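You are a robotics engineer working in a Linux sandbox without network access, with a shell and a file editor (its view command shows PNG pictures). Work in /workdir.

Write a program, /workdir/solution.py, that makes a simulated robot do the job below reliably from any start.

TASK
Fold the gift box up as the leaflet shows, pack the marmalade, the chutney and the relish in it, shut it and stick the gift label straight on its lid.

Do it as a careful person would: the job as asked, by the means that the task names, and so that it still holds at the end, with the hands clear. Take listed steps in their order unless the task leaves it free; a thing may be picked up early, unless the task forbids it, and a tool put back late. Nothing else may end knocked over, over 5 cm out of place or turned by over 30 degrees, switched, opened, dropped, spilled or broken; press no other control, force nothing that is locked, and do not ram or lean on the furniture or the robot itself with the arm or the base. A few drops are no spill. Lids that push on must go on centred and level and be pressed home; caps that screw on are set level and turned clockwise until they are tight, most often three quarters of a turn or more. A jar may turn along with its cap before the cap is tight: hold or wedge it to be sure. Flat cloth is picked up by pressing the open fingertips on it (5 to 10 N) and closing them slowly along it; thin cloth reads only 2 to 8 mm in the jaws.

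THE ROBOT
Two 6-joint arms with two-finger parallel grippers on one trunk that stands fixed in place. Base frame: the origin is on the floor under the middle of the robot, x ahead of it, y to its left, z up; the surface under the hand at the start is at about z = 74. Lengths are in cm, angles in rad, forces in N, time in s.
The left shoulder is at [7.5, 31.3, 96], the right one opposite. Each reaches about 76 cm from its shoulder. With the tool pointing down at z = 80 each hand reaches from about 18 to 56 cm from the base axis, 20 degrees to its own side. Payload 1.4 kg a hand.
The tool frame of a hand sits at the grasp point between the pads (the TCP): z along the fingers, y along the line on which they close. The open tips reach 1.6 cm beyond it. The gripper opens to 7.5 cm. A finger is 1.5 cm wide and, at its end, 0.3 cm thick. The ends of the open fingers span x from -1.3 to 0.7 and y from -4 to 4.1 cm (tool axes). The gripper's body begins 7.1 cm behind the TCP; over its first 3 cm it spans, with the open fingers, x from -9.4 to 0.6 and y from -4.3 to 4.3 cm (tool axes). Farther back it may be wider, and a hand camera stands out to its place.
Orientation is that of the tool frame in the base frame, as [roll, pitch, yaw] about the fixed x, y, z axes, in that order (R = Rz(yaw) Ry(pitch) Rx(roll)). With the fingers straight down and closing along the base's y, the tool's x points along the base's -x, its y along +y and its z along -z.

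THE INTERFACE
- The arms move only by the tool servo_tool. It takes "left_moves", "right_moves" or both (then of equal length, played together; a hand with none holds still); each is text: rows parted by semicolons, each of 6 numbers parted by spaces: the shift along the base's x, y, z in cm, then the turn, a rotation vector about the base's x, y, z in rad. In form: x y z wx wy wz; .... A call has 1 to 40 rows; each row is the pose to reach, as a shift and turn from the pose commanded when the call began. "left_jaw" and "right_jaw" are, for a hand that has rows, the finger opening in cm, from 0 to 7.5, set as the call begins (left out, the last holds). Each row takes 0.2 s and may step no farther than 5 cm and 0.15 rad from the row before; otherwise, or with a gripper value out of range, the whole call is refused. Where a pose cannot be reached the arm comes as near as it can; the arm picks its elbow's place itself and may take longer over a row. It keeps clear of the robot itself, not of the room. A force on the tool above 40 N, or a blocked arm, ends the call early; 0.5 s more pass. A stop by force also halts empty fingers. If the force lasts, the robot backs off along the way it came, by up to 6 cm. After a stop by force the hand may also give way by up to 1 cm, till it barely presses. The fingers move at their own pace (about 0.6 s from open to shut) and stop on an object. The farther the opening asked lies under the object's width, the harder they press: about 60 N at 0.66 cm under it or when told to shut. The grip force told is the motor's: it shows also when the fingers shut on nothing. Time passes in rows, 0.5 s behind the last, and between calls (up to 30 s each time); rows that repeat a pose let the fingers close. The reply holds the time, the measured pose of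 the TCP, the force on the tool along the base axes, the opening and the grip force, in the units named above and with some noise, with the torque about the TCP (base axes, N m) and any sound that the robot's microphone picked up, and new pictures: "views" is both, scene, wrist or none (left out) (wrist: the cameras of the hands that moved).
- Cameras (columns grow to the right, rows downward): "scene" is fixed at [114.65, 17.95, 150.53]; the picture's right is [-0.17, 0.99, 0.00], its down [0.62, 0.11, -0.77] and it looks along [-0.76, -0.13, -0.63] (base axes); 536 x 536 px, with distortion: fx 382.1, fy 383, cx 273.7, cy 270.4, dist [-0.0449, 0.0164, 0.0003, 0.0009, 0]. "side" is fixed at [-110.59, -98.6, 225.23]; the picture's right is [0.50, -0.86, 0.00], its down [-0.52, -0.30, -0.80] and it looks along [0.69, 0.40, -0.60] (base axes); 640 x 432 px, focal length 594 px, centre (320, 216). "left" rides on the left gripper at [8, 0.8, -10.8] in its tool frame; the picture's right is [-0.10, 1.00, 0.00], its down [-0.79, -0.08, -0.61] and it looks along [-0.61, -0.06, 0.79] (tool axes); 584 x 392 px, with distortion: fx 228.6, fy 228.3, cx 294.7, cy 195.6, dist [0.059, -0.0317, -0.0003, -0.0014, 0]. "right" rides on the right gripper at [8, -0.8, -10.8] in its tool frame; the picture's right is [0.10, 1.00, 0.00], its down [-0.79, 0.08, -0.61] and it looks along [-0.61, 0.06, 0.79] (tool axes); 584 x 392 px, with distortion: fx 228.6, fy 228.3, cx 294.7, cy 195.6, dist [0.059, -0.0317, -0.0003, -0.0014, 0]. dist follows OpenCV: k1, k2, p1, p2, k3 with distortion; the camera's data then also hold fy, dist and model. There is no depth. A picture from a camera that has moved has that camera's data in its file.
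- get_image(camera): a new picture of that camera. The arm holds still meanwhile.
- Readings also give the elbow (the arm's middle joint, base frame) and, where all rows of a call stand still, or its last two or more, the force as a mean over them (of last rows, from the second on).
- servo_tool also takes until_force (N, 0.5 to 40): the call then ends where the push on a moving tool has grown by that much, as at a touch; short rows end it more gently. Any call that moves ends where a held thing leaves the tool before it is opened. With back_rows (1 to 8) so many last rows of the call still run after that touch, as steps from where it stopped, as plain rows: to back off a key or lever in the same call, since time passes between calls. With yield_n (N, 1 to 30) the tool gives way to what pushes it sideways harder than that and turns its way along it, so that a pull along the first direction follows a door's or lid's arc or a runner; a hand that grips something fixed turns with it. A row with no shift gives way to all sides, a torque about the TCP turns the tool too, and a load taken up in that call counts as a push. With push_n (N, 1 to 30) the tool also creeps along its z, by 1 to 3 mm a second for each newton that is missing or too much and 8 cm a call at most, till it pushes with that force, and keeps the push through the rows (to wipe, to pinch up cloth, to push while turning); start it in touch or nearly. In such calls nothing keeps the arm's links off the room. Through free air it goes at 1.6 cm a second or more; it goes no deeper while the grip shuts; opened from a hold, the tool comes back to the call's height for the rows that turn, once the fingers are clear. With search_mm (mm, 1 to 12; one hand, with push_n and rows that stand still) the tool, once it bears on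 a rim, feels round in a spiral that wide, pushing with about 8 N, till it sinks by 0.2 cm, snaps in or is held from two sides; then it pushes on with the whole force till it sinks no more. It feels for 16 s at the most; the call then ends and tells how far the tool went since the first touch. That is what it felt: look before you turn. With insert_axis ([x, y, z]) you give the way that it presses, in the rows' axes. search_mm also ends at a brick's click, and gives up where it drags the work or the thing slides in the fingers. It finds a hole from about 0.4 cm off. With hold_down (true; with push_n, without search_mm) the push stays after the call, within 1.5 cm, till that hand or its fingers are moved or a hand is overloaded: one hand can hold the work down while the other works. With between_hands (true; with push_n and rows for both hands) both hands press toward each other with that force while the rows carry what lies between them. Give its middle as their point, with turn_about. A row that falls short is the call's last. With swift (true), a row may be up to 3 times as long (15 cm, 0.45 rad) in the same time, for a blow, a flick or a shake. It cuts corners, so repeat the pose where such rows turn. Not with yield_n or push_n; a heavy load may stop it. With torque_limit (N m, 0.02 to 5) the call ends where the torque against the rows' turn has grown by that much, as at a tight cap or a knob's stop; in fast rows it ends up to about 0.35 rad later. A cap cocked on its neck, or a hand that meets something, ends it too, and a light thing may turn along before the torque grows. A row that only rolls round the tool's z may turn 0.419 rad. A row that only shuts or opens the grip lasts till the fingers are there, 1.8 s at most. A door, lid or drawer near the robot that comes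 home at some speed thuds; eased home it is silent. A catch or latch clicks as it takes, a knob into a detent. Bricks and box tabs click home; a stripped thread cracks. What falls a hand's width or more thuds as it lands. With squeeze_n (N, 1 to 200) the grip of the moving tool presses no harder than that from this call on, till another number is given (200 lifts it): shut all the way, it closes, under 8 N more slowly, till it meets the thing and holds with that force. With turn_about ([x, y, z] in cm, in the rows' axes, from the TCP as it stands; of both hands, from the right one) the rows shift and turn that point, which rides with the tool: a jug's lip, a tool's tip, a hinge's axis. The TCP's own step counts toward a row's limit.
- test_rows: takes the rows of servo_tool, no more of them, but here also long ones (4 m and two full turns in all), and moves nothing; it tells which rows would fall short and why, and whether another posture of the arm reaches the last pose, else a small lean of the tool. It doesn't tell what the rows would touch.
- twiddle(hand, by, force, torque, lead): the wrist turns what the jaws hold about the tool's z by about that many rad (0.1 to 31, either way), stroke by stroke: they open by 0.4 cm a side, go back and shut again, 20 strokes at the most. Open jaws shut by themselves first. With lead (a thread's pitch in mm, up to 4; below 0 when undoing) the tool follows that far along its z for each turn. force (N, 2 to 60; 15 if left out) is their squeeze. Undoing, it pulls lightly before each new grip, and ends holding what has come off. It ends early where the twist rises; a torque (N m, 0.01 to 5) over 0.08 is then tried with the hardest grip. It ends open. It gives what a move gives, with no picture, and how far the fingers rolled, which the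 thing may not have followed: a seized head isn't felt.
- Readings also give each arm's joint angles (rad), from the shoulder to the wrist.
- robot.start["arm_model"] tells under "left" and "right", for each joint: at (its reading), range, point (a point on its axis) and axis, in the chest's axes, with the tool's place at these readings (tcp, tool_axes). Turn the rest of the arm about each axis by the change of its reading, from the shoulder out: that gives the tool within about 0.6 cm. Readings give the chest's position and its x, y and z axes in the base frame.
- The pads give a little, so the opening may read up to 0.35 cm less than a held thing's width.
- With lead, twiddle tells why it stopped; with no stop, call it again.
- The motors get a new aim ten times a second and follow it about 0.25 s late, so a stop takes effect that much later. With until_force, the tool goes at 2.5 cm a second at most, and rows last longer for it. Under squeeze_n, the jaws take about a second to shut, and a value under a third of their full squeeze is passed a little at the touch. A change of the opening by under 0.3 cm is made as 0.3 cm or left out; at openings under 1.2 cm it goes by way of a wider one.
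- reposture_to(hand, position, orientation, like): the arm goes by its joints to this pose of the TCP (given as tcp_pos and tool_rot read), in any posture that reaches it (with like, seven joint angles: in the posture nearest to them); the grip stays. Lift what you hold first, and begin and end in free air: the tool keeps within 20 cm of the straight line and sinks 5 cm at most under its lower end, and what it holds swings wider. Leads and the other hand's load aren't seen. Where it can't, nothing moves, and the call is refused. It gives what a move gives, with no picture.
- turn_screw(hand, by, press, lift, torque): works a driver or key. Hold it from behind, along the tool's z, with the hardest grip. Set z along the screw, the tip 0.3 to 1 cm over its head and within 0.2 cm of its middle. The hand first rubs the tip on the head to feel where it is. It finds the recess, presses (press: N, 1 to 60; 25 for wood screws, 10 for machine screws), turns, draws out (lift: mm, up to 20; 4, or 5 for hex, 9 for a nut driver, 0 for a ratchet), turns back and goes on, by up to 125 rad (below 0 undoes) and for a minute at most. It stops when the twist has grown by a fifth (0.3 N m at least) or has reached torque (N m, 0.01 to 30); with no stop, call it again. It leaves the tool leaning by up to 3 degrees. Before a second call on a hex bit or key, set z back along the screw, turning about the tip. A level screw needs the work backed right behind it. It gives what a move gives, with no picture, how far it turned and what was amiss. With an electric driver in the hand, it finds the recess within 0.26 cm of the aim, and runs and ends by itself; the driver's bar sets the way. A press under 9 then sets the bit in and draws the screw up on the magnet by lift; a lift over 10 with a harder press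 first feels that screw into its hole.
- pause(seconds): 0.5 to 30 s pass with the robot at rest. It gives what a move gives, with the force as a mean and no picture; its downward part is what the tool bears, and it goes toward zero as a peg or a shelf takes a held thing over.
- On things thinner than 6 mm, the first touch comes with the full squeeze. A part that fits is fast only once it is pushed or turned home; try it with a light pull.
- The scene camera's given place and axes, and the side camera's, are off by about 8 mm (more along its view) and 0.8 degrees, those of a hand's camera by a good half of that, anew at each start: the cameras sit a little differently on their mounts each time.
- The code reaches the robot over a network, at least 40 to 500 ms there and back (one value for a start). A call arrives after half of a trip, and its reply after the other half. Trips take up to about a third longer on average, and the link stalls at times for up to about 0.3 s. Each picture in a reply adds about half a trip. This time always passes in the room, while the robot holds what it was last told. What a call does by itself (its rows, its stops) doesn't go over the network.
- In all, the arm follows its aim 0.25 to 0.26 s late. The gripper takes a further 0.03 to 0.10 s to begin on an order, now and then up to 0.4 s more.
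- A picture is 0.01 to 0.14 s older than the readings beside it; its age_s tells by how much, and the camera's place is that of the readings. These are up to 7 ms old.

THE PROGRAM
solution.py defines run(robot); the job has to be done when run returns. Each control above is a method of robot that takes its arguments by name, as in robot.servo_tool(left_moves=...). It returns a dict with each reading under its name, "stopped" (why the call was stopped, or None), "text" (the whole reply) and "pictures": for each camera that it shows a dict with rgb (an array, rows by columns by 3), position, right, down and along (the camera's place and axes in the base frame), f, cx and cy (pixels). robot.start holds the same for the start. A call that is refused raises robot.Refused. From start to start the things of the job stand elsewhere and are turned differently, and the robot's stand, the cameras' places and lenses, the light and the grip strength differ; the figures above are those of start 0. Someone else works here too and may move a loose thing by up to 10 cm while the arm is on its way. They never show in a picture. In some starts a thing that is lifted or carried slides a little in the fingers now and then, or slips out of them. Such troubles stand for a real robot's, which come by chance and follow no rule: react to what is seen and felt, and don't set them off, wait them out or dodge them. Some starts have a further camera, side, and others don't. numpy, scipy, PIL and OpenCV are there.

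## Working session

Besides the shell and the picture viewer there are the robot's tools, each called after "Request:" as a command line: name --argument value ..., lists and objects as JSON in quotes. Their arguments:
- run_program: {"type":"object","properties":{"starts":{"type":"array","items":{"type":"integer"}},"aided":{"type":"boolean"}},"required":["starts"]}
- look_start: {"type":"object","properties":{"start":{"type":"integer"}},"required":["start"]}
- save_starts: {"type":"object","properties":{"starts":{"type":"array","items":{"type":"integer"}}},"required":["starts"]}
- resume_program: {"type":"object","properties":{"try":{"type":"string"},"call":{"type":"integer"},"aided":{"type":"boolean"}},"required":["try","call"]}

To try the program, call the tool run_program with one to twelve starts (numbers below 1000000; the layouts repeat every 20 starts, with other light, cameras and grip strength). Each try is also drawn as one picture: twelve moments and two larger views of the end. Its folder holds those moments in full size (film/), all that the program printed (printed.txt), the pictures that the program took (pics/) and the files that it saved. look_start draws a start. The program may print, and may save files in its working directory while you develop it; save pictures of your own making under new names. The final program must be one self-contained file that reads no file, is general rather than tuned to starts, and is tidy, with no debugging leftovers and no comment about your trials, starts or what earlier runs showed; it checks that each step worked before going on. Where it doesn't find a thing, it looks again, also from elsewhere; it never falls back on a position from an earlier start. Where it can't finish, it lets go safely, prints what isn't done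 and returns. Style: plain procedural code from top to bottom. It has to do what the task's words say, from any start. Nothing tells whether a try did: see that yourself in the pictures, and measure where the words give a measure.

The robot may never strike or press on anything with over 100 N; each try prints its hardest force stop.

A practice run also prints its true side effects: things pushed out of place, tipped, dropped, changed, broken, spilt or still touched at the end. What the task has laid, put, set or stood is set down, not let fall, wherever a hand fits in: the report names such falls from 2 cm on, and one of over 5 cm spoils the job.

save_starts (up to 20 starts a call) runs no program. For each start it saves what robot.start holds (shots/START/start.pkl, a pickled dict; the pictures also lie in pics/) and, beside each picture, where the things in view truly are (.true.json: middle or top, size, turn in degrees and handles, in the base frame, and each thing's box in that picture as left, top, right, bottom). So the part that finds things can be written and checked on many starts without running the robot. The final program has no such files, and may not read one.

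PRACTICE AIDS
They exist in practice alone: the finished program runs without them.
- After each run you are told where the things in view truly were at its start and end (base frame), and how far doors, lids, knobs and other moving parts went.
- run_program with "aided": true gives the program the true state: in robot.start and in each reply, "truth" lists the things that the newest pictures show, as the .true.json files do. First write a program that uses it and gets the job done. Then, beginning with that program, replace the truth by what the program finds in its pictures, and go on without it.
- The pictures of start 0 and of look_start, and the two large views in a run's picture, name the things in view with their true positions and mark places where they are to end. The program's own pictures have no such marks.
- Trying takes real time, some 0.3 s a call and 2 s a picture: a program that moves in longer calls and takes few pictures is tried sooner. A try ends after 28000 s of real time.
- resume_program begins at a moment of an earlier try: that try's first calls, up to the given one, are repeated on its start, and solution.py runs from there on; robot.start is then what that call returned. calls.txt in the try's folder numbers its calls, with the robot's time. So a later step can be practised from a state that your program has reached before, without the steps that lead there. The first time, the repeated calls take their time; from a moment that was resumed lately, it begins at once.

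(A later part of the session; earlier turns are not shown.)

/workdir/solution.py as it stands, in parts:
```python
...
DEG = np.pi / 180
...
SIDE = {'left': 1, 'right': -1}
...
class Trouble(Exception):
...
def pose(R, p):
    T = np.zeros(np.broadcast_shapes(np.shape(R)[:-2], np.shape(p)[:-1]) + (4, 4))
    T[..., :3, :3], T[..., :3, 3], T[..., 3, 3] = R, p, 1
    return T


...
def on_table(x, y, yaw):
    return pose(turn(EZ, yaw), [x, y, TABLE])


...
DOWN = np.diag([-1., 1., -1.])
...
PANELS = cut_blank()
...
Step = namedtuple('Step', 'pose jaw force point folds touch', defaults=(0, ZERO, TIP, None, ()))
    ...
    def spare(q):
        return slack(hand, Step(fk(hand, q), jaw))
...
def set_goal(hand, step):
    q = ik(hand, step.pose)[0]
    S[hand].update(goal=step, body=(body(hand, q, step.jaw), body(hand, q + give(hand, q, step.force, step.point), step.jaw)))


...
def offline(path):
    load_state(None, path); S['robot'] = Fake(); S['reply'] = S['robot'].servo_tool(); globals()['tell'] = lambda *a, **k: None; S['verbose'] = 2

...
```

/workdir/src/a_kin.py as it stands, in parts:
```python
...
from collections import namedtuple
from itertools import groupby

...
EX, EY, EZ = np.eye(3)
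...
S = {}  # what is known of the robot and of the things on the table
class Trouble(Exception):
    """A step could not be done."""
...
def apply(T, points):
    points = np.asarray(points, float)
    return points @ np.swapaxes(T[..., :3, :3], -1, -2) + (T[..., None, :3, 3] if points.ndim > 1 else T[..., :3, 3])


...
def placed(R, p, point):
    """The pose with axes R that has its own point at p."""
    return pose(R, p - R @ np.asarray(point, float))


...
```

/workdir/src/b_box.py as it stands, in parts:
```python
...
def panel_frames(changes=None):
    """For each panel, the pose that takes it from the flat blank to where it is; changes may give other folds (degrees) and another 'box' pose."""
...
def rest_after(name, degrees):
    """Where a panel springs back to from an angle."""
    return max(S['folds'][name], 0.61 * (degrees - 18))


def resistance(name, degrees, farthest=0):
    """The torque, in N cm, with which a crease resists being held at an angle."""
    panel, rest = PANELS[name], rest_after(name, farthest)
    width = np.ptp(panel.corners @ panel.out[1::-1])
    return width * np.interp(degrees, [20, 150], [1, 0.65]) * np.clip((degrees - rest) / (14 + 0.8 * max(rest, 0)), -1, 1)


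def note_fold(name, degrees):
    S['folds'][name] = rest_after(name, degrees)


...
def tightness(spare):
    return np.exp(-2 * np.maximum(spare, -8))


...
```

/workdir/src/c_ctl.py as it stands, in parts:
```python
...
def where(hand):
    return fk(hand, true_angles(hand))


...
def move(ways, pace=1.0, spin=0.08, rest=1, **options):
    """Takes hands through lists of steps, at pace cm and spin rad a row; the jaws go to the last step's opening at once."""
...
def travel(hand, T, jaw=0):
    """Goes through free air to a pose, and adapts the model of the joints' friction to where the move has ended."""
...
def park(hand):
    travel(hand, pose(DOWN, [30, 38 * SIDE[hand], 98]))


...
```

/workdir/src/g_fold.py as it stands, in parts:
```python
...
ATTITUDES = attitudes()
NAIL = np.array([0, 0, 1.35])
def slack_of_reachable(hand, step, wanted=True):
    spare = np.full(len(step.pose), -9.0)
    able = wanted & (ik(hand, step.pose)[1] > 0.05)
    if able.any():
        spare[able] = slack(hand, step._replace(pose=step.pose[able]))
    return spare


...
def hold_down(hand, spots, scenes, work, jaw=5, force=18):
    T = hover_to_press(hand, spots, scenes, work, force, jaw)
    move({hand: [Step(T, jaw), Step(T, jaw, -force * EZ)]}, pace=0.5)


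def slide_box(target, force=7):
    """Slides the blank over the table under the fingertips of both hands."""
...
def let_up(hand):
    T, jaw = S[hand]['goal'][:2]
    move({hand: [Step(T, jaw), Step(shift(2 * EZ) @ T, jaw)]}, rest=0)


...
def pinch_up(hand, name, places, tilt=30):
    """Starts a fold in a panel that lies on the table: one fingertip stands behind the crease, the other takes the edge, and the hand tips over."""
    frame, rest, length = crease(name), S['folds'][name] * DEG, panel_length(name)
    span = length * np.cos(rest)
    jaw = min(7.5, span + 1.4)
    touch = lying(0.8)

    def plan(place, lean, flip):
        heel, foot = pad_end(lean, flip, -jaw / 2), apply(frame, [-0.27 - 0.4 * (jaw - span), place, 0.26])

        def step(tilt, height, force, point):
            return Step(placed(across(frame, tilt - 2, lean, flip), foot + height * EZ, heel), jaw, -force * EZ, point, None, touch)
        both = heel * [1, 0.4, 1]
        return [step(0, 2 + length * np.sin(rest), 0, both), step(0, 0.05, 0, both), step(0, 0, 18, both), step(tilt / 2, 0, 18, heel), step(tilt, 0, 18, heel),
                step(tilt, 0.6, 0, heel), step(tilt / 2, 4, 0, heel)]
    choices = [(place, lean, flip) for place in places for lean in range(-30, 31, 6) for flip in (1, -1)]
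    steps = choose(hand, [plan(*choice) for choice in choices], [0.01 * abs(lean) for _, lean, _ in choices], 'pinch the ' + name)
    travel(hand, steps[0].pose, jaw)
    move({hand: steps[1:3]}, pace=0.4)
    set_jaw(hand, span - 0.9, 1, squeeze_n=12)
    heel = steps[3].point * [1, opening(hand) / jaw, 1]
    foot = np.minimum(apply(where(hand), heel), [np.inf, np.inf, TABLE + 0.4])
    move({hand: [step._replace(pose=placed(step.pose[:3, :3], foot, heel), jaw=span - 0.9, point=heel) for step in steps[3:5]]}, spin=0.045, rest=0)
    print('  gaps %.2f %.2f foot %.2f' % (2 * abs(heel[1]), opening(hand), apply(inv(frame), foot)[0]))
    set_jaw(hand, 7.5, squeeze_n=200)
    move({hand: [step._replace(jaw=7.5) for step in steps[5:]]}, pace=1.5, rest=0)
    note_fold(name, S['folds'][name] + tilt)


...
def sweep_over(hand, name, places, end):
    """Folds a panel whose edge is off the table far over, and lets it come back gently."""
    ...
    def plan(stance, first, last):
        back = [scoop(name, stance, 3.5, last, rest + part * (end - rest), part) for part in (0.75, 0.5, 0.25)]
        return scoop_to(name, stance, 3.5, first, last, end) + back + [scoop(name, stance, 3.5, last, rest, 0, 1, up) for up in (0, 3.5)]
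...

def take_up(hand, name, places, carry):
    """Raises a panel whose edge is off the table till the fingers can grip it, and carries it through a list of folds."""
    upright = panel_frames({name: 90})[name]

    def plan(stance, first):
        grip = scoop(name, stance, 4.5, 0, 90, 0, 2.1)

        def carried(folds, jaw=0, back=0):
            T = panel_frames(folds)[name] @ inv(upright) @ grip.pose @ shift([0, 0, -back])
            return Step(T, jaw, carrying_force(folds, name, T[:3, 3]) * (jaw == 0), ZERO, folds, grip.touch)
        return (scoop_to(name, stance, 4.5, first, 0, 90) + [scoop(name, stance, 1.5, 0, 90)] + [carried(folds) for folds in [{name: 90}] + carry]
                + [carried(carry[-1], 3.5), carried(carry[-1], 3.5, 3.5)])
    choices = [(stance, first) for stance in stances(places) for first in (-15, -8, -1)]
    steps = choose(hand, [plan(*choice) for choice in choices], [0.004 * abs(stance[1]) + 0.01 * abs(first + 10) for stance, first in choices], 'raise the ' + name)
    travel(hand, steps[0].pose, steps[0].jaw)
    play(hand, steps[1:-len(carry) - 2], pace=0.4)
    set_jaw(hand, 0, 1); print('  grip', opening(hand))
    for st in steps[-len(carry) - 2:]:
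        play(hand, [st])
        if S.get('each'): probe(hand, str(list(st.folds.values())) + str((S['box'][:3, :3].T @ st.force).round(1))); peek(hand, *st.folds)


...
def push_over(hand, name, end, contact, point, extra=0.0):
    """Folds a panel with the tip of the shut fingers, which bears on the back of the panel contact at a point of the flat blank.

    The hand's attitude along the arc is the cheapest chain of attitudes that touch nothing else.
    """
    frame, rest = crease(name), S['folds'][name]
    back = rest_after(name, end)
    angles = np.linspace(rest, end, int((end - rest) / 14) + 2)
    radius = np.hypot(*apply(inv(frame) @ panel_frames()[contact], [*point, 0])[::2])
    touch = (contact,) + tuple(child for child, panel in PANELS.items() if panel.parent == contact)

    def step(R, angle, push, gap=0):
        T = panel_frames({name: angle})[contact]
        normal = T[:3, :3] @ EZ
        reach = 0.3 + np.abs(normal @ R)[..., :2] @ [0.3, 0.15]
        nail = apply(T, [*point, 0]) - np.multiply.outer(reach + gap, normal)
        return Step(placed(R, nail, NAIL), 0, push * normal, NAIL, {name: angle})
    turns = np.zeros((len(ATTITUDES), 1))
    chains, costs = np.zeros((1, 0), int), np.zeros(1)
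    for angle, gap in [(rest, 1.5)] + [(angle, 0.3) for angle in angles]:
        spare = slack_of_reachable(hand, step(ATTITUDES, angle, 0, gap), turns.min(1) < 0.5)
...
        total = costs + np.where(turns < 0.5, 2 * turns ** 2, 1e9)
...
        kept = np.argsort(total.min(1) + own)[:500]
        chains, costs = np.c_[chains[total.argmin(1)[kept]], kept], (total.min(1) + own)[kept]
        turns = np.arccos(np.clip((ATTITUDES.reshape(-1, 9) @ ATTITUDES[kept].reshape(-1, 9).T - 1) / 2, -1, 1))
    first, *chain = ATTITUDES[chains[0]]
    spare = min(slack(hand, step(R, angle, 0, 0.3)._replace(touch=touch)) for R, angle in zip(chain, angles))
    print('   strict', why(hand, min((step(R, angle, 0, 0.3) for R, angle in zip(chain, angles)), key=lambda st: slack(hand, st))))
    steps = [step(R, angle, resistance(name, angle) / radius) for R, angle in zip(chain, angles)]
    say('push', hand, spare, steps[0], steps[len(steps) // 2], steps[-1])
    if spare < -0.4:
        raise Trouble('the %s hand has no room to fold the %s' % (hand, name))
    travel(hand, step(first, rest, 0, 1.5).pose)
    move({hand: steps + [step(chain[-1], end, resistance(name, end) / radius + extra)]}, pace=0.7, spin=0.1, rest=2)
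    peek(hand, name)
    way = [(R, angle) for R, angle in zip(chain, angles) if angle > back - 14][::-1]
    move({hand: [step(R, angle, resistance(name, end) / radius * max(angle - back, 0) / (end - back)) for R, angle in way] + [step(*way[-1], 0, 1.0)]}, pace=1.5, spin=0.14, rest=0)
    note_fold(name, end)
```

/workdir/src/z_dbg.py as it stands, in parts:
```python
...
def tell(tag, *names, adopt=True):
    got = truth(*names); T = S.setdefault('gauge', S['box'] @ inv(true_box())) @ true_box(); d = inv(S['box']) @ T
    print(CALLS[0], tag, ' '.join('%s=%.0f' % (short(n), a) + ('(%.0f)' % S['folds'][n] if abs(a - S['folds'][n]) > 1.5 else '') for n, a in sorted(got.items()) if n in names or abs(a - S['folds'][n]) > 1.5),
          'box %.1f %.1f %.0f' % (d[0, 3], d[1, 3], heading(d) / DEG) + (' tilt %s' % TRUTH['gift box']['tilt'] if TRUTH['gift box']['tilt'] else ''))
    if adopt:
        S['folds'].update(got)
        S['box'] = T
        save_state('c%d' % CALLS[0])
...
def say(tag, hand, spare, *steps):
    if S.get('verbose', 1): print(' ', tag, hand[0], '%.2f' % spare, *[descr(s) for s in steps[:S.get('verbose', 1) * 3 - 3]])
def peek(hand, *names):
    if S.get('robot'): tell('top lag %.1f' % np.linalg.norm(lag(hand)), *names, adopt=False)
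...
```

```bash
cd /workdir && cp dev/f1.py dev/f3.py && cat > dev/f1.py <<'E'
def job():
    way = [(20,70),(50,45),(80,25),(110,-5),(125,-20),(140,-35),(154,-50),(130,-30),(100,-10),(85,0)]
    S['each'] = 1
    take_up('left', 'tuck', [0, 3, 5.5], [dict(zip(('back','tuck'), w)) for w in way]); S['folds'].update(back=75, tuck=0); tell('scooped', 'back', 'lid', 'tuck')
E
sed -i "s/if S.get('each'): probe.*/if S.get('each') and min(st.folds.values()) < 0 or S.get('each') == 2: probe(hand, str(list(st.folds.values()))); peek(hand, *st.folds)/" src/g_fold.py
./go dev/f1.py 037_start9/s0 off
```

```text
  raise the tuck l -0.08 (27.3 2.5 0.8 z-0-5-8 x-0+8-5) (22.1 2.5 9.9 z-0-5-8 x-0+8-5) (7.5 2.5 21.3 z-1-5-8 x-0+8-5)
  tight: step 18 of 24 trunk#29 -0.08
  grip 0
```

Request:
resume_program --try "037_start9" --call 46 --aided true

```text
start 9: the program ran to its end; ended at 205 s after 25 calls; force stops 0; side effects: jam box is still touched; picture: runs/047_start9/film.png
truly, at the start (base frame, cm): gift box middle [35.3, 2.1, 74.1], turned -79.0 degrees; marmalade middle [43.5, 27.5, 76.7], turned 24.0 degrees; gift box inside top [35.7, 2.2, 74.3], turned -79.0 degrees; chutney middle [39.0, 34.4, 76.7], turned 33.0 degrees; relish middle [34.5, 41.2, 76.7], turned 42.0 degrees; gift label middle [41.8, -32.0, 81.5], turned -110.0 degrees; gift box front wall middle [26.6, 0.3, 74.1], turned to 0.0 degrees (shut 90.0, open 0.0); gift box right front ear middle [29.1, -11.4, 74.1], turned to -0.0 degrees (shut 90.0, open 0.0); gift box right outer wall middle [37.9, -10.8, 74.1], turned to -0.0 degrees (shut 90.0, open 0.0); gift box left front ear middle [24.3, 12.1, 74.1], turned to -0.0 degrees (shut 90.0, open 0.0); gift box right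 wall top middle [38.6, -14.3, 74.1], turned to 0.0 degrees (shut 90.0, open 0.0); gift box left inner wall middle [31.3, 21.9, 74.1], turned to 0.0 degrees (shut 90.0, open 0.0); gift box left outer wall middle [32.7, 14.9, 74.1], turned to -0.0 degrees (shut 90.0, open 0.0); gift box back wall middle [44.0, 3.8, 74.1], turned to -0.0 degrees (shut 90.0, open 0.0); gift box left wall top middle [32.0, 18.4, 74.1], turned to 0.0 degrees (shut 90.0, open 0.0); gift box right inner wall middle [39.3, -17.7, 74.1], turned to 0.0 degrees (shut 90.0, open 0.0)
truly, at the end (base frame, cm): gift box middle [31.0, 0.7, 74.1], turned -85.0 degrees; marmalade middle [43.5, 27.5, 76.7], turned 24.0 degrees; gift box inside top [31.4, 0.8, 74.3], turned -85.0 degrees; chutney middle [39.0, 34.4, 76.7], turned 33.0 degrees; relish middle [34.5, 41.2, 76.7], turned 42.0 degrees; gift label middle [41.8, -32.0, 81.5], turned -110.0 degrees; gift box right front ear middle [23.3, -12.0, 74.2], turned to 1.3 degrees (shut 90.0, open 0.0); gift box right outer wall middle [32.1, -12.3, 74.2], turned to 0.8 degrees (shut 90.0, open 0.0); gift box tuck flap middle [39.8, 1.5, 94.2], turned to -8.9 degrees (shut 90.0, open 0.0); gift box right wall top middle [32.4, -15.9, 74.2], turned to -0.1 degrees (shut 90.0, open 0.0); gift box front wall middle [22.2, 0.0, 74.2], turned to 0.6 degrees (shut 90.0, open 0.0); gift box right back ear middle [38.5, -10.7, 77.1], turned to -1.4 degrees (shut 90.0, open 0.0); gift box right inner wall middle [32.7, -19.4, 74.3], turned to 0.1 degrees (shut 90.0, open 0.0); gift box lid middle [38.7, 1.4, 85.9], turned to 10.8 degrees (shut 90.0, open 0.0); gift box back wall middle [37.5, 1.3, 77.3], turned to 75.1 degrees (shut 90.0, open 0.0); gift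 box left lid wing middle [37.8, 12.4, 85.9], turned to 0.1 degrees (shut 90.0, open 0.0)
truly, parts that move: gift box front wall turns from 90 (shut) to 0 (open) degrees: 0 at the start, 0 to 0.6 on the way, 0.6 at the end; gift box right front ear turns from 90 (shut) to 0 (open) degrees: -0 at the start, -0 to 1.9 on the way, 1.3 at the end; gift box right outer wall turns from 90 (shut) to 0 (open) degrees: -0 at the start, -0 to 1.9 on the way, 0.8 at the end; gift box left front ear turns from 90 (shut) to 0 (open) degrees: -0 at the start, -0 to -0 on the way, -0 at the end; gift box right wall top turns from 90 (shut) to 0 (open) degrees: 0 at the start, -0.1 to 0 on the way, -0.1 at the end; gift box left inner wall turns from 90 (shut) to 0 (open) degrees: 0 at the start, 0 to 0 on the way, 0 at the end; gift box left outer wall turns from 90 (shut) to 0 (open) degrees: -0 at the start, -0 to -0 on the way, -0 at the end; gift box back wall turns from 90 (shut) to 0 (open) degrees: -0 at the start, -0 to 136.7 on the way, 75.1 at the end
  raise the tuck l -0.08
  tight: step 18 of 24 trunk#29 -0.08
  grip 0.2
    56 [110, -5] at [-1.18  3.4  22.66] lag [-0.48 -0.03 -1.15] rot [ 1.  2. -1.] F [ 4. -2.  5.] gap 0.2 59.6
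57 top lag 1.2 back=101(0) lid=8(-0) tuck=-2(19) box -0.3 0.1 1
    58 [125, -20] at [-6.32  3.26 20.04] lag [ 0.61  0.1  -0.64] rot [ 1. -1. -1.] F [ 0. -2.  7.] gap 0.2 59.7
59 top lag 0.9 back=121(0) lid=8(-0) tuck=-25(19) box -0.3 0.1 1
    60 [140, -35] at [-9.46  3.15 17.07] lag [ 0.38  0.22 -0.75] rot [ 1. -1. -0.] F [-1.  2. 12.] gap 0.2 59.8
61 top lag 0.9 back=133(0) lid=11(-0) rw=-33(0) tuck=-40(19) box -0.2 0.1 0
    62 [154, -50] at [-11.3    2.97  13.53] lag [-0.01  0.4  -0.76] rot [ 2.  0. -0.] F [-1.  3.  7.] gap 0.2 60.3
63 top lag 0.9 back=137(0) lid=28(-0) rbe=-4(0) rw=-53(0) tuck=-60(19) box -0.2 0.1 0
    64 [130, -30] at [-8.26  3.37 17.31] lag [1.77 0.   1.26] rot [-0. -3.  3.] F [-4.  2. -9.] gap 0.2 60.0
65 top lag 2.2 back=134(0) lid=12(-0) rbe=-2(0) rfe=2(0) ro=2(0) rw=-41(0) tuck=-50(19) box 0.1 0.1 -4 tilt 2
    66 [100, -10] at [ 1.23  3.39 22.82] lag [ 1.37 -0.03 -0.34] rot [ 0. -1.  3.] F [-4.  3. -0.] gap 0.2 59.7
67 top lag 1.4 back=99(0) lid=12(-0) rw=-24(0) tuck=-22(19) box 0.0 0.1 -4
71 scooped back=75 lid=11(-0) tuck=-9(0) box 0.0 0.1 -4
```

```bash
cd /workdir; cat > dev/m1.py <<'E'
import sys; sys.path.insert(0,'/workdir')
import solution as s, numpy as np, time
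from solution import *
s.offline('037_start9/s0'); S['blocks'] = {}; S['verbose'] = 0
class Got(Exception): pass
def ch(hand, steps, spare, purpose): raise Got(spare.min())
s.chosen = ch
for h in SIDE: set_goal(h, Step(pose(DOWN, [30, 45 * SIDE[h], 98]))); S[h]['offset'] = np.zeros(6)
def room(f, *a):
    try: f(*a)
    except Got as e: return e.args[0]
way = [(50,45),(110,-5),(140,-45),(152,-65)]
def folds(**k): S['folds'] = {**{n: 0 for n in PANELS}, **k}
for yaw in eval(sys.argv[1]):
    for y in (-4, 0, 4, 8, 14):
        out = []
        for x in (28, 30, 32, 34, 36):
            S['box'] = on_table(x, y, yaw * DEG)
            folds(); a = room(pinch_up, 'left', 'tuck', [0, 5.5])
            f = max(room(pinch_up, h, 'front', [-8, 8]) for h in SIDE)
            folds(tuck=15); b = room(take_up, 'left', 'tuck', [0, 5.5], [dict(zip(('back','tuck'), w)) for w in way])
            out.append('%d:%5.1f%5.1f%5.1f' % (x, a, b, f))
        print('yaw %3d y %3d ' % (yaw, y), ' | '.join(out), flush=True)
E
(OMP_NUM_THREADS=1 python3 dev/m1.py "(-25,-12)" > /tmp/a.txt &  OMP_NUM_THREADS=1 python3 dev/m1.py "(0,15,30)" > /tmp/b.txt; wait); cat /tmp/a.txt /tmp/b.txt
```

```text
yaw -25 y  -4  28:-15.7-17.6  0.0 | 30:-20.4-26.7  0.6 | 32:-25.2-30.3  0.5 | 34:-27.4-33.9  0.5 | 36:-30.9-43.7  0.5
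yaw -25 y   0  28:-13.0-14.2  0.2 | 30:-16.6-17.8  0.6 | 32:-20.1-26.9  0.5 | 34:-24.4-30.6  0.5 | 36:-27.7-34.3  0.5
yaw -25 y   4  28:-10.1-11.0  0.6 | 30:-13.1-14.8  0.6 | 32:-16.8-18.5  0.5 | 34:-20.6-27.7  0.5 | 36:-24.9-31.5  0.5
yaw -25 y   8  28: -5.7 -8.3  0.6 | 30:-10.0-11.8  0.5 | 32:-13.3-15.5  0.5 | 34:-17.0-25.7  0.6 | 36:-20.6-28.9  0.5
yaw -25 y  14  28: -1.3 -3.6  0.6 | 30: -4.9 -7.3  0.5 | 32: -8.6-10.9  0.6 | 34:-12.2-14.5  0.6 | 36:-15.9-18.1  0.5
yaw -12 y  -4  28: -4.7 -6.6 -2.7 | 30:-10.6-10.5 -0.9 | 32:-12.3-14.3  0.5 | 34:-16.1-18.2  0.6 | 36:-25.2-27.4  0.5
yaw -12 y   0  28: -2.4 -4.5 -2.6 | 30: -6.2 -8.4 -1.1 | 32:-11.4-12.3  0.5 | 34:-14.5-16.2  0.6 | 36:-18.4-25.6  0.5
yaw -12 y   4  28: -0.6 -2.9 -2.6 | 30: -4.5 -6.8 -1.3 | 32:-11.4-10.7  0.4 | 34:-13.6-14.6  0.6 | 36:-17.5-18.5  0.5
yaw -12 y   8  28:  0.6 -1.1 -2.6 | 30: -2.8 -5.1 -1.0 | 32: -6.7 -9.0  0.5 | 34:-12.4-13.0  0.6 | 36:-15.5-16.9  0.5
yaw -12 y  14  28:  0.5 -0.2 -2.6 | 30: -0.9 -3.2 -0.6 | 32: -4.8 -7.2  0.6 | 34: -9.4-11.1  0.6 | 36:-13.3-15.1  0.5
yaw   0 y  -4  28:  0.6 -0.9 -4.7 | 30:  0.6 -4.0 -3.5 | 32: -1.4 -7.7 -1.5 | 34: -5.3 -7.0  0.5 | 36: -9.2-10.9  0.5
yaw   0 y   0  28:  0.6 -0.9 -4.7 | 30:  0.6 -1.6 -3.5 | 32:  0.1 -4.9 -1.5 | 34: -3.8 -5.7  0.5 | 36: -7.8 -9.7  0.5
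yaw   0 y   4  28:  0.5 -0.9 -4.7 | 30:  0.6  0.2 -3.5 | 32:  0.6 -1.1 -1.5 | 34: -3.0 -5.1  0.5 | 36: -7.0 -9.1  0.5
yaw   0 y   8  28:  0.5 -0.9 -4.7 | 30:  0.5  0.4 -3.5 | 32:  0.6 -1.0 -1.5 | 34: -2.7 -5.0  0.5 | 36: -6.7 -9.0  0.5
yaw   0 y  14  28:  0.5 -0.9 -4.7 | 30:  0.5  0.4 -3.5 | 32:  0.6 -1.0 -1.5 | 34: -2.7 -5.0  0.5 | 36: -6.7 -9.0  0.5
yaw  15 y  -4  28:  0.6 -0.8 -1.8 | 30:  0.6  0.8 -0.8 | 32:  0.6  0.9  0.6 | 34:  0.6  0.9  0.5 | 36: -1.7 -2.3  0.5
yaw  15 y   0  28:  0.5 -0.8 -1.8 | 30:  0.6  0.8 -0.7 | 32:  0.6  0.9  0.5 | 34:  0.6  0.9  0.5 | 36:  0.0 -0.8  0.5
yaw  15 y   4  28:  0.5 -0.8 -1.8 | 30:  0.5  0.9 -0.7 | 32:  0.6  0.9  0.5 | 34:  0.6  0.9  0.5 | 36:  0.6  0.1  0.5
yaw  15 y   8  28:  0.5 -0.8 -2.0 | 30:  0.5  0.9 -0.5 | 32:  0.5  0.9  0.5 | 34:  0.5  0.9  0.6 | 36:  0.6  0.3  0.5
yaw  15 y  14  28:  0.5 -0.8 -1.8 | 30:  0.5  0.8 -0.0 | 32:  0.5  0.8  0.5 | 34:  0.5  0.9  0.5 | 36:  0.6  0.9  0.5
yaw  30 y  -4  28:  0.5  0.1  0.6 | 30:  0.5  0.8  0.5 | 32:  0.5  0.7  0.5 | 34:  0.6  0.8  0.5 | 36:  0.6  0.9  0.5
yaw  30 y   0  28:  0.5  0.1  0.6 | 30:  0.5  0.8  0.5 | 32:  0.5  0.7  0.5 | 34:  0.5  0.8  0.5 | 36:  0.6  0.8  0.5
yaw  30 y   4  28:  0.5  0.1  0.6 | 30:  0.5  0.7  0.5 | 32:  0.5  0.8  0.5 | 34:  0.5  0.8  0.5 | 36:  0.6  0.8  0.5
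yaw  30 y   8  28:  0.5  0.1  0.6 | 30:  0.5  0.8  0.5 | 32:  0.5  0.8  0.5 | 34:  0.5  0.8  0.5 | 36:  0.5  0.8  0.5
yaw  30 y  14  28:  0.5  0.1  0.6 | 30:  0.5  0.8  0.5 | 32:  0.5  0.8  0.5 | 34:  0.5  0.8  0.5 | 36:  0.5  0.8  0.6
```

```bash
cd /workdir; cat > dev/h.py <<'E'
def start_fold(hand, name, places, least=10):
    for k in range(5):
        if S['folds'][name] >= least: return
        pinch_up(hand, name, places, 30 if S['folds'][name] < 5 else 35); tell('pinched', name)
FLAP = lambda s: [(x, s * y) for x in (-4, -2, 0, 2, 4) for y in (18, 20, 22)]
BASE = [(x, y) for x in (-3, -1.5, 0, 1.5, 3) for y in (-8, -6, -4, 4, 6, 8)]
CARRY = [dict(back=a, tuck=b) for a, b in [(20,70),(50,45),(80,20),(110,-10),(135,-40),(153,-60),(130,-35),(105,-15),(85,0)]]
E
sed -i 's#src/z_dbg.py $1;#src/z_dbg.py dev/h.py $1;#' go
cat > dev/f1.py <<'E'
def job():
    tell('start')
    slide_box(on_table(34, 0, 20 * DEG)); tell('dragged'); park('right')
    start_fold('left', 'front', [-7, -4, 4, 7]); start_fold('left', 'tuck', [-4, 0, 4])
    hold_down('right', FLAP(-1), CARRY + [{'front': a} for a in (60, 120, 150)], [[0, 5, 15]]); tell('held')
    sweep_over('left', 'front', [-7, -4, 4], 152); tell('swept', 'front')
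    take_up('left', 'tuck', [0, 3, 5.5], CARRY); S['folds'].update(back=78, tuck=-10); tell('scooped', 'back', 'lid', 'tuck')
    push_over('left', 'left front ear', 150, 'left front ear', (-8.3, 13.7)); tell('pushed', 'left front ear', 'front')
    push_over('left', 'left back ear', 150, 'left back ear', (8.3, 13.7)); tell('pushed', 'left back ear', 'back')
E
time ./go dev/f1.py 027_start9/new off
```

```text
  hold l 0.63 (3.5 19.0 0.3 z+1-2-9 x-9-1-1)
  hold r 0.61 (3.5 -18.9 0.3 z+0+3-8 x-9+1+1)
  pinch the front l 0.48 (-8.7 -4.0 0.3 z+0+0-9 x+0+9+0) (-8.6 -4.0 1.2 z-2+0-9 x+0+9-0) (-8.3 -4.0 2.2 z-4-0-8 x+0+9-0)
  gaps 6.50 5.55 foot 0.44
  pinch the front l 0.48 (-8.7 -4.0 0.3 z+0+0-9 x+0+9+0) (-8.6 -4.0 1.4 z-2-0-9 x+0+9-0) (-8.1 -4.0 2.4 z-5+0-8 x+0+9-0)
  gaps 6.50 5.50 foot 0.42
  pinch the tuck l 0.59 (25.9 3.5 0.6 z-0-4-8 x-0+8-4) (25.7 3.5 1.4 z+2-4-8 x+1+8-4) (25.4 3.5 2.3 z+4-4-7 x+2+8-3)
  gaps 6.50 4.87 foot -3.23
  pinch the tuck l 0.60 (25.9 3.5 0.6 z-0-4-8 x-0+8-4) (25.7 3.5 1.6 z+2-4-8 x+1+8-4) (25.2 3.5 2.5 z+4-4-7 x+2+8-3)
  gaps 6.50 4.82 foot -3.26
  hold r 0.56 (-0.1 -19.9 0.4 z-3+2-8 x-7+4+4)
  fold the front l 0.13 (-10.9 -4.6 0.7 z+1-2-9 x+0+9-2) (-3.5 -4.6 4.5 z-0-2-9 x+0+9-2) (-3.3 -4.6 4.5 z-0-2-9 x+0+9-2)
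  raise the tuck l 0.88 (27.4 4.9 0.7 z-0-3-8 x-0+8-3) (23.1 4.9 3.8 z+0-3-8 x-0+8-3) (7.5 4.9 21.2 z-1-3-8 x-0+8-3)
  grip 0
   strict left front ear#24 -0.71
  push l 0.42 (-6.8 13.6 2.4 z-1-3-9 x-5-7+3) (-2.0 10.6 3.2 z+1-6-7 x-5-6+4) (-3.3 6.1 2.9 z-0-4-8 x-5-7+3)
   strict left back ear#22 0.10
  push l 0.39 (6.8 13.6 2.4 z-4-5-6 x-6+6-1) (2.3 10.6 3.4 z+3-5-7 x-7-5+1) (3.8 6.2 3.1 z+6+0-7 x-6-4-5)
real	0m28.105s
user	0m28.761s
sys	0m2.108s
```

```bash
cd /workdir && python3 - <<'E'
p='/workdir/src/g_fold.py'; s=open(p).read()
s=s.replace("    touch = (contact,) + tuple(child for child, panel in PANELS.items() if panel.parent == contact)\n","")
s=s.replace("        loose = slack_of_reachable(hand, step(ATTITUDES, angle, 0, gap)._replace(touch=touch), spare > -1.3)\n","")
s=s.replace("own = tightness(loose) + 0.5 * tightness(1.5 * spare)","own = tightness(spare) + tightness(4 * spare)").replace("._replace(touch=touch))",")").replace("if spare < -0.4:","if spare < -0.3:")
s=s.replace("[(angle, 0.3) for angle","[(angle, 0.6) for angle").replace("angle, 0, 0.3)","angle, 0, 0.6)")
open(p,'w').write(s)
E
sed -n '/^def push_over/,$p' src/g_fold.py | head -50; ./go dev/f1.py 027_start9/new off | tail -4
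```

```text
def push_over(hand, name, end, contact, point, extra=0.0):
    """Folds a panel with the tip of the shut fingers, which bears on the back of the panel contact at a point of the flat blank.

    The hand's attitude along the arc is the cheapest chain of attitudes that touch nothing else.
    """
    frame, rest = crease(name), S['folds'][name]
    back = rest_after(name, end)
    angles = np.linspace(rest, end, int((end - rest) / 14) + 2)
    radius = np.hypot(*apply(inv(frame) @ panel_frames()[contact], [*point, 0])[::2])

    def step(R, angle, push, gap=0):
        T = panel_frames({name: angle})[contact]
        normal = T[:3, :3] @ EZ
        reach = 0.3 + np.abs(normal @ R)[..., :2] @ [0.3, 0.15]
        nail = apply(T, [*point, 0]) - np.multiply.outer(reach + gap, normal)
        return Step(placed(R, nail, NAIL), 0, push * normal, NAIL, {name: angle})
    turns = np.zeros((len(ATTITUDES), 1))
    chains, costs = np.zeros((1, 0), int), np.zeros(1)
    for angle, gap in [(rest, 1.5)] + [(angle, 0.6) for angle in angles]:
        spare = slack_of_reachable(hand, step(ATTITUDES, angle, 0, gap), turns.min(1) < 0.5)
        total = costs + np.where(turns < 0.5, 2 * turns ** 2, 1e9)
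        own = tightness(spare) + tightness(4 * spare)
        kept = np.argsort(total.min(1) + own)[:500]
        chains, costs = np.c_[chains[total.argmin(1)[kept]], kept], (total.min(1) + own)[kept]
        turns = np.arccos(np.clip((ATTITUDES.reshape(-1, 9) @ ATTITUDES[kept].reshape(-1, 9).T - 1) / 2, -1, 1))
    first, *chain = ATTITUDES[chains[0]]
    spare = min(slack(hand, step(R, angle, 0, 0.6)) for R, angle in zip(chain, angles))
    print('   strict', why(hand, min((step(R, angle, 0, 0.6) for R, angle in zip(chain, angles)), key=lambda st: slack(hand, st))))
    steps = [step(R, angle, resistance(name, angle) / radius) for R, angle in zip(chain, angles)]
    say('push', hand, spare, steps[0], steps[len(steps) // 2], steps[-1])
    if spare < -0.3:
        raise Trouble('the %s hand has no room to fold the %s' % (hand, name))
    travel(hand, step(first, rest, 0, 1.5).pose)
    move({hand: steps + [step(chain[-1], end, resistance(name, end) / radius + extra)]}, pace=0.7, spin=0.1, rest=2)
    peek(hand, name)
    way = [(R, angle) for R, angle in zip(chain, angles) if angle > back - 14][::-1]
    move({hand: [step(R, angle, resistance(name, end) / radius * max(angle - back, 0) / (end - back)) for R, angle in way] + [step(*way[-1], 0, 1.0)]}, pace=1.5, spin=0.14, rest=0)
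    note_fold(name, end)


  grip 0
   strict left front ear#32 -0.40
  push l -0.40 (-6.8 13.6 2.5 z-1-5-7 x-5-6+5) (-2.0 10.6 3.2 z+1-6-7 x-5-6+4) (-3.3 6.1 3.0 z+1-6-7 x-5-6+4)
TROUBLE the left hand has no room to fold the left front ear
```

```bash
cd /workdir && python3 - <<'E'
p='/workdir/src/g_fold.py'; s=open(p).read()
a=s.index("def push_over")
s=s[:a]+'''def attitude_chain(spares):
    """The cheapest smooth chain of attitudes through stations; each of spares gives the room at its station for the attitudes wanted."""
    turns = np.zeros((len(ATTITUDES), 1))
    chains, costs, least = np.zeros((1, 0), int), np.zeros(1), np.full(1, 9.0)
    for spare_at in spares:
        spare = spare_at(turns.min(1) < 0.5)
        total = costs + np.where(turns < 0.5, 2 * turns ** 2, 1e9)
        kept = np.argsort(total.min(1) + tightness(spare))[:np.clip((spare > -1).sum(), 1, 300)]
        before = total.argmin(1)[kept]
        chains, costs, least = np.c_[chains[before], kept], total[kept, before] + tightness(spare[kept]), np.minimum(least[before], spare[kept])
        turns = np.arccos(np.clip((ATTITUDES.reshape(-1, 9) @ ATTITUDES[kept].reshape(-1, 9).T - 1) / 2, -1, 1))
    best = np.argmin(costs + len(spares) * tightness(least))
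    return least[best], ATTITUDES[chains[best]]


def push_over(hand, name, end, point):
    """Folds an upright panel with a fingertip, which bears on its back at a point given on the flat blank."""
    rest, back = S['folds'][name], rest_after(name, end)
    angles = np.linspace(rest, end, int((end - rest) / 18) + 2)
    radius = (point - PANELS[name].hinge[:2]) @ PANELS[name].out[:2]

    def step(finger, R, angle, torque=0, gap=0):
        T = panel_frames({name: angle})[name]
        reach = 0.3 + np.abs(T[:3, 2] @ R)[..., :2] @ [0.3, 0.15 * (finger == 0)]
        nail = NAIL + 2.65 * finger * EY
        at = apply(T, [*point, 0]) - np.multiply.outer(reach + gap, T[:3, 2])
        return Step(placed(R, at, nail), 5 * abs(finger), torque / radius * T[:3, 2], nail, {name: angle}, (name,) * (gap == 0))

    def room(finger, angle, gap, wanted):
        spare = slack_of_reachable(hand, step(finger, ATTITUDES, angle, gap=gap), wanted)
        return np.minimum(np.minimum(spare, 4 * spare), slack_of_reachable(hand, step(finger, ATTITUDES, angle), spare > -0.25))
    plans = []
    for finger in (0, 1, -1):
        plans.append(attitude_chain([partial(room, finger, angle, np.interp(angle, [50, 110], [1.5, 0.8])) for angle in angles]) + (finger,))
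        if plans[-1][0] > 0.25:
            break
    spare, chain, finger = max(plans, key=lambda plan: plan[0])
    steps = [step(finger, R, angle, resistance(name, angle)) for R, angle in zip(chain, angles)]
    say('push %d' % finger, hand, spare, steps[0], steps[len(steps) // 2], steps[-1])
    if spare < -0.4:
        raise Trouble('the %s hand has no room to fold the %s' % (hand, name))
    travel(hand, *step(finger, chain[0], rest, gap=1.5)[:2])
    move({hand: steps}, pace=0.7, spin=0.1, rest=2)
    peek(hand, name)
    way = [(R, angle) for R, angle in zip(chain, angles) if angle > back - 18][::-1]
    move({hand: [step(finger, R, angle, max(resistance(name, angle, end), 0)) for R, angle in way] + [step(finger, *way[-1], gap=0.8)]}, pace=1.2, spin=0.14, rest=0)
    note_fold(name, end)


'''
open(p,'w').write(s)
E
sed -i 's/^from itertools/from functools import partial\nfrom itertools/' src/a_kin.py; time ./go dev/f1.py 027_start9/new off | tail -3
```

```text
  fold the front l 0.13 (-10.9 -4.6 0.7 z+1-2-9 x+0+9-2) (-3.5 -4.6 4.5 z-0-2-9 x+0+9-2) (-3.3 -4.6 4.5 z-0-2-9 x+0+9-2)
  raise the tuck l 0.88 (27.4 4.9 0.7 z-0-3-8 x-0+8-3) (23.1 4.9 3.8 z+0-3-8 x-0+8-3) (7.5 4.9 21.2 z-1-3-8 x-0+8-3)
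  grip 0Traceback (most recent call last):
  File "<string>", line 4, in <module>
    try: s.job()
         ~~~~~^^
  File "/workdir/solution.py", line 843, in job
    push_over('left', 'left front ear', 150, 'left front ear', (-8.3, 13.7)); tell('pushed', 'left front ear', 'front')
    ~~~~~~~~~^^^^^^^^^^^^^^^^^^^^^^^^^^^^^^^^^^^^^^^^^^^^^^^^^^^^^^^^^^^^^^^
TypeError: push_over() takes 4 positional arguments but 5 were given

real	0m16.557s
user	0m15.396s
sys	0m1.435s
```

```bash
cd /workdir && sed -i "s/150, 'left [a-z]* ear', /150, /" dev/f1.py; sed -i "s/    if S.get('verbose', 1): print/    if S.get('verbose', 1) > 1 or spare < 0.15: print/" src/z_dbg.py; ./go dev/f1.py 027_start9/new
```

```text
(no output)
```

Request:
resume_program --try "027_start9" --call 19 --aided true

```text
start 9: the program ran to its end; ended at 223 s after 58 calls; force stops 0; side effects: jam box right inner is still touched; picture: runs/048_start9/film.png
truly, at the start (base frame, cm): gift box middle [35.3, 2.1, 74.1], turned -79.0 degrees; marmalade middle [43.5, 27.5, 76.7], turned 24.0 degrees; gift box inside top [35.7, 2.2, 74.3], turned -79.0 degrees; chutney middle [39.0, 34.4, 76.7], turned 33.0 degrees; relish middle [34.5, 41.2, 76.7], turned 42.0 degrees; gift label middle [41.8, -32.0, 81.5], turned -110.0 degrees; gift box front wall middle [26.6, 0.3, 74.1], turned to 0.0 degrees (shut 90.0, open 0.0); gift box right front ear middle [29.1, -11.4, 74.1], turned to -0.0 degrees (shut 90.0, open 0.0); gift box right outer wall middle [37.9, -10.8, 74.1], turned to -0.0 degrees (shut 90.0, open 0.0); gift box left front ear middle [24.3, 12.1, 74.1], turned to -0.0 degrees (shut 90.0, open 0.0); gift box right wall top middle [38.6, -14.3, 74.1], turned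 to 0.0 degrees (shut 90.0, open 0.0); gift box left inner wall middle [31.3, 21.9, 74.1], turned to 0.0 degrees (shut 90.0, open 0.0); gift box left outer wall middle [32.7, 14.9, 74.1], turned to -0.0 degrees (shut 90.0, open 0.0); gift box back wall middle [44.0, 3.8, 74.1], turned to -0.0 degrees (shut 90.0, open 0.0); gift box left wall top middle [32.0, 18.4, 74.1], turned to 0.0 degrees (shut 90.0, open 0.0); gift box right inner wall middle [39.3, -17.7, 74.1], turned to 0.0 degrees (shut 90.0, open 0.0)
truly, at the end (base frame, cm): gift box middle [38.5, 2.1, 74.2], turned -78.0 degrees; marmalade middle [44.2, 27.8, 76.7], turned 26.0 degrees; gift box inside top [38.9, 2.2, 74.3], turned -78.0 degrees; chutney middle [39.5, 34.5, 76.7], turned 35.0 degrees; relish middle [34.7, 41.2, 76.7], turned 44.0 degrees; gift label middle [41.8, -32.0, 81.5], turned -110.0 degrees; gift box right inner wall middle [42.6, -17.7, 74.1], turned to 0.2 degrees (shut 90.0, open 0.0); gift box right wall top middle [41.9, -14.2, 74.1], turned to -0.2 degrees (shut 90.0, open 0.0); gift box right outer wall middle [41.2, -10.7, 74.2], turned to 0.0 degrees (shut 90.0, open 0.0); gift box front wall middle [30.1, 0.4, 75.4], turned to 22.5 degrees (shut 90.0, open 0.0); gift box right front ear middle [32.6, -11.3, 75.3], turned to 0.0 degrees (shut 90.0, open 0.0); gift box right back ear middle [49.5, -7.9, 74.2], turned to 0.1 degrees (shut 90.0, open 0.0); label feeder middle [45.6, -33.4, 77.7], turned -110.0 degrees; gift box left front ear middle [27.8, 12.2, 75.3], turned to 0.0 degrees (shut 90.0, open 0.0); gift box right lid wing middle [58.1, -5.2, 74.2], turned to 0.0 degrees (shut 90.0, open 0.0); gift box back wall middle [47.3, 3.9, 74.2], turned to -0.0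 degrees (shut 90.0, open 0.0)
truly, parts that move: gift box front wall turns from 90 (shut) to 0 (open) degrees: 0 at the start, 0 to 47.5 on the way, 22.5 at the end; gift box right front ear turns from 90 (shut) to 0 (open) degrees: -0 at the start, -0 to -0 on the way, 0 at the end; gift box right outer wall turns from 90 (shut) to 0 (open) degrees: -0 at the start, -0 to 0.2 on the way, 0 at the end; gift box left front ear turns from 90 (shut) to 0 (open) degrees: -0 at the start, -0 to -0 on the way, 0 at the end; gift box right wall top turns from 90 (shut) to 0 (open) degrees: 0 at the start, -0.2 to 0 on the way, -0.2 at the end; gift box left inner wall turns from 90 (shut) to 0 (open) degrees: 0 at the start, 0 to 0.1 on the way, 0.1 at the end; gift box left outer wall turns from 90 (shut) to 0 (open) degrees: -0 at the start, -0 to 0.2 on the way, 0 at the end; gift box back wall turns from 90 (shut) to 0 (open) degrees: -0 at the start, -0 to -0 on the way, -0 at the end
20 start  box 0.0 0.0 0
27 dragged  box 0.4 0.0 -1
  gaps 7.06 5.60 foot -0.25
36 pinched front=2(7) box 0.1 -0.0 0
  gaps 7.32 5.60 foot -0.38
43 pinched front=7 box 0.1 -0.0 0
  gaps 7.14 6.08 foot -0.25
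50 pinched front=15 box 0.2 0.0 1
  gaps 5.82 5.56 foot 0.18
58 pinched tuck=7 box 0.1 -0.0 -0
  gaps 5.68 5.54 foot 0.25
66 pinched tuck=15 box 0.0 0.0 0
70 held  box 0.0 0.0 0
75 top lag 6.2 front=31(15) box 3.8 -0.3 -10
77 swept front=22(82) box 3.8 -0.3 -10
  raise the tuck l -8.26
  tight: step 17 of 23 limit[ 0.6 -0.1  2.6  0.1  1.2  2.4]#0 -7.92
TROUBLE the left hand has no room to raise the tuck
```

```bash
cd /workdir && cat > dev/f1.py <<'E'
def job():
    hold_down('right', BASE, [{'front': a} for a in (60, 120, 150)], [[-5, 7, 12], [20, 7, 10]]); tell('held')
    sweep_over('left', 'front', [-7, -4, 4, 7], 152); tell('swept', 'front')
    take_up('left', 'tuck', [0, 3, 5.5], CARRY, lambda: (let_up('right'), hold_down('right', FLAP(-1), CARRY, [[0, 5, 15]]))); S['folds'].update(back=78, tuck=-10); tell('scooped', 'back', 'lid', 'tuck', 'front')
    push_over('left', 'left front ear', 150, (-8.3, 13.7)); tell('pushed', 'left front ear', 'front')
    push_over('left', 'left back ear', 150, (8.3, 13.7)); tell('pushed', 'left back ear', 'back')
E
sed -i "s/def take_up(hand, name, places, carry):/def take_up(hand, name, places, carry, then=lambda: 0):/; s/print('  grip', opening(hand))/print('  grip', opening(hand)); then()/; s/spin=0.045/spin=0.07/" src/g_fold.py
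time ./go dev/f1.py 048_start9/c66 off
```

```text
  hold r 0.53 (2.9 -5.9 0.4 z-3+3-8 x-5+6+4)
  fold the front l -2.03 (-10.9 3.4 0.7 z+1-2-9 x+0+9-2) (-3.5 3.4 4.5 z-0-2-9 x+0+9-2) (-3.3 3.4 4.5 z-0-2-9 x+0+9-2)
  tight: step 11 of 19 arms#0 -2.03
TROUBLE the left hand has no room to fold the front
real	0m5.994s
user	0m5.534s
sys	0m0.729s
```

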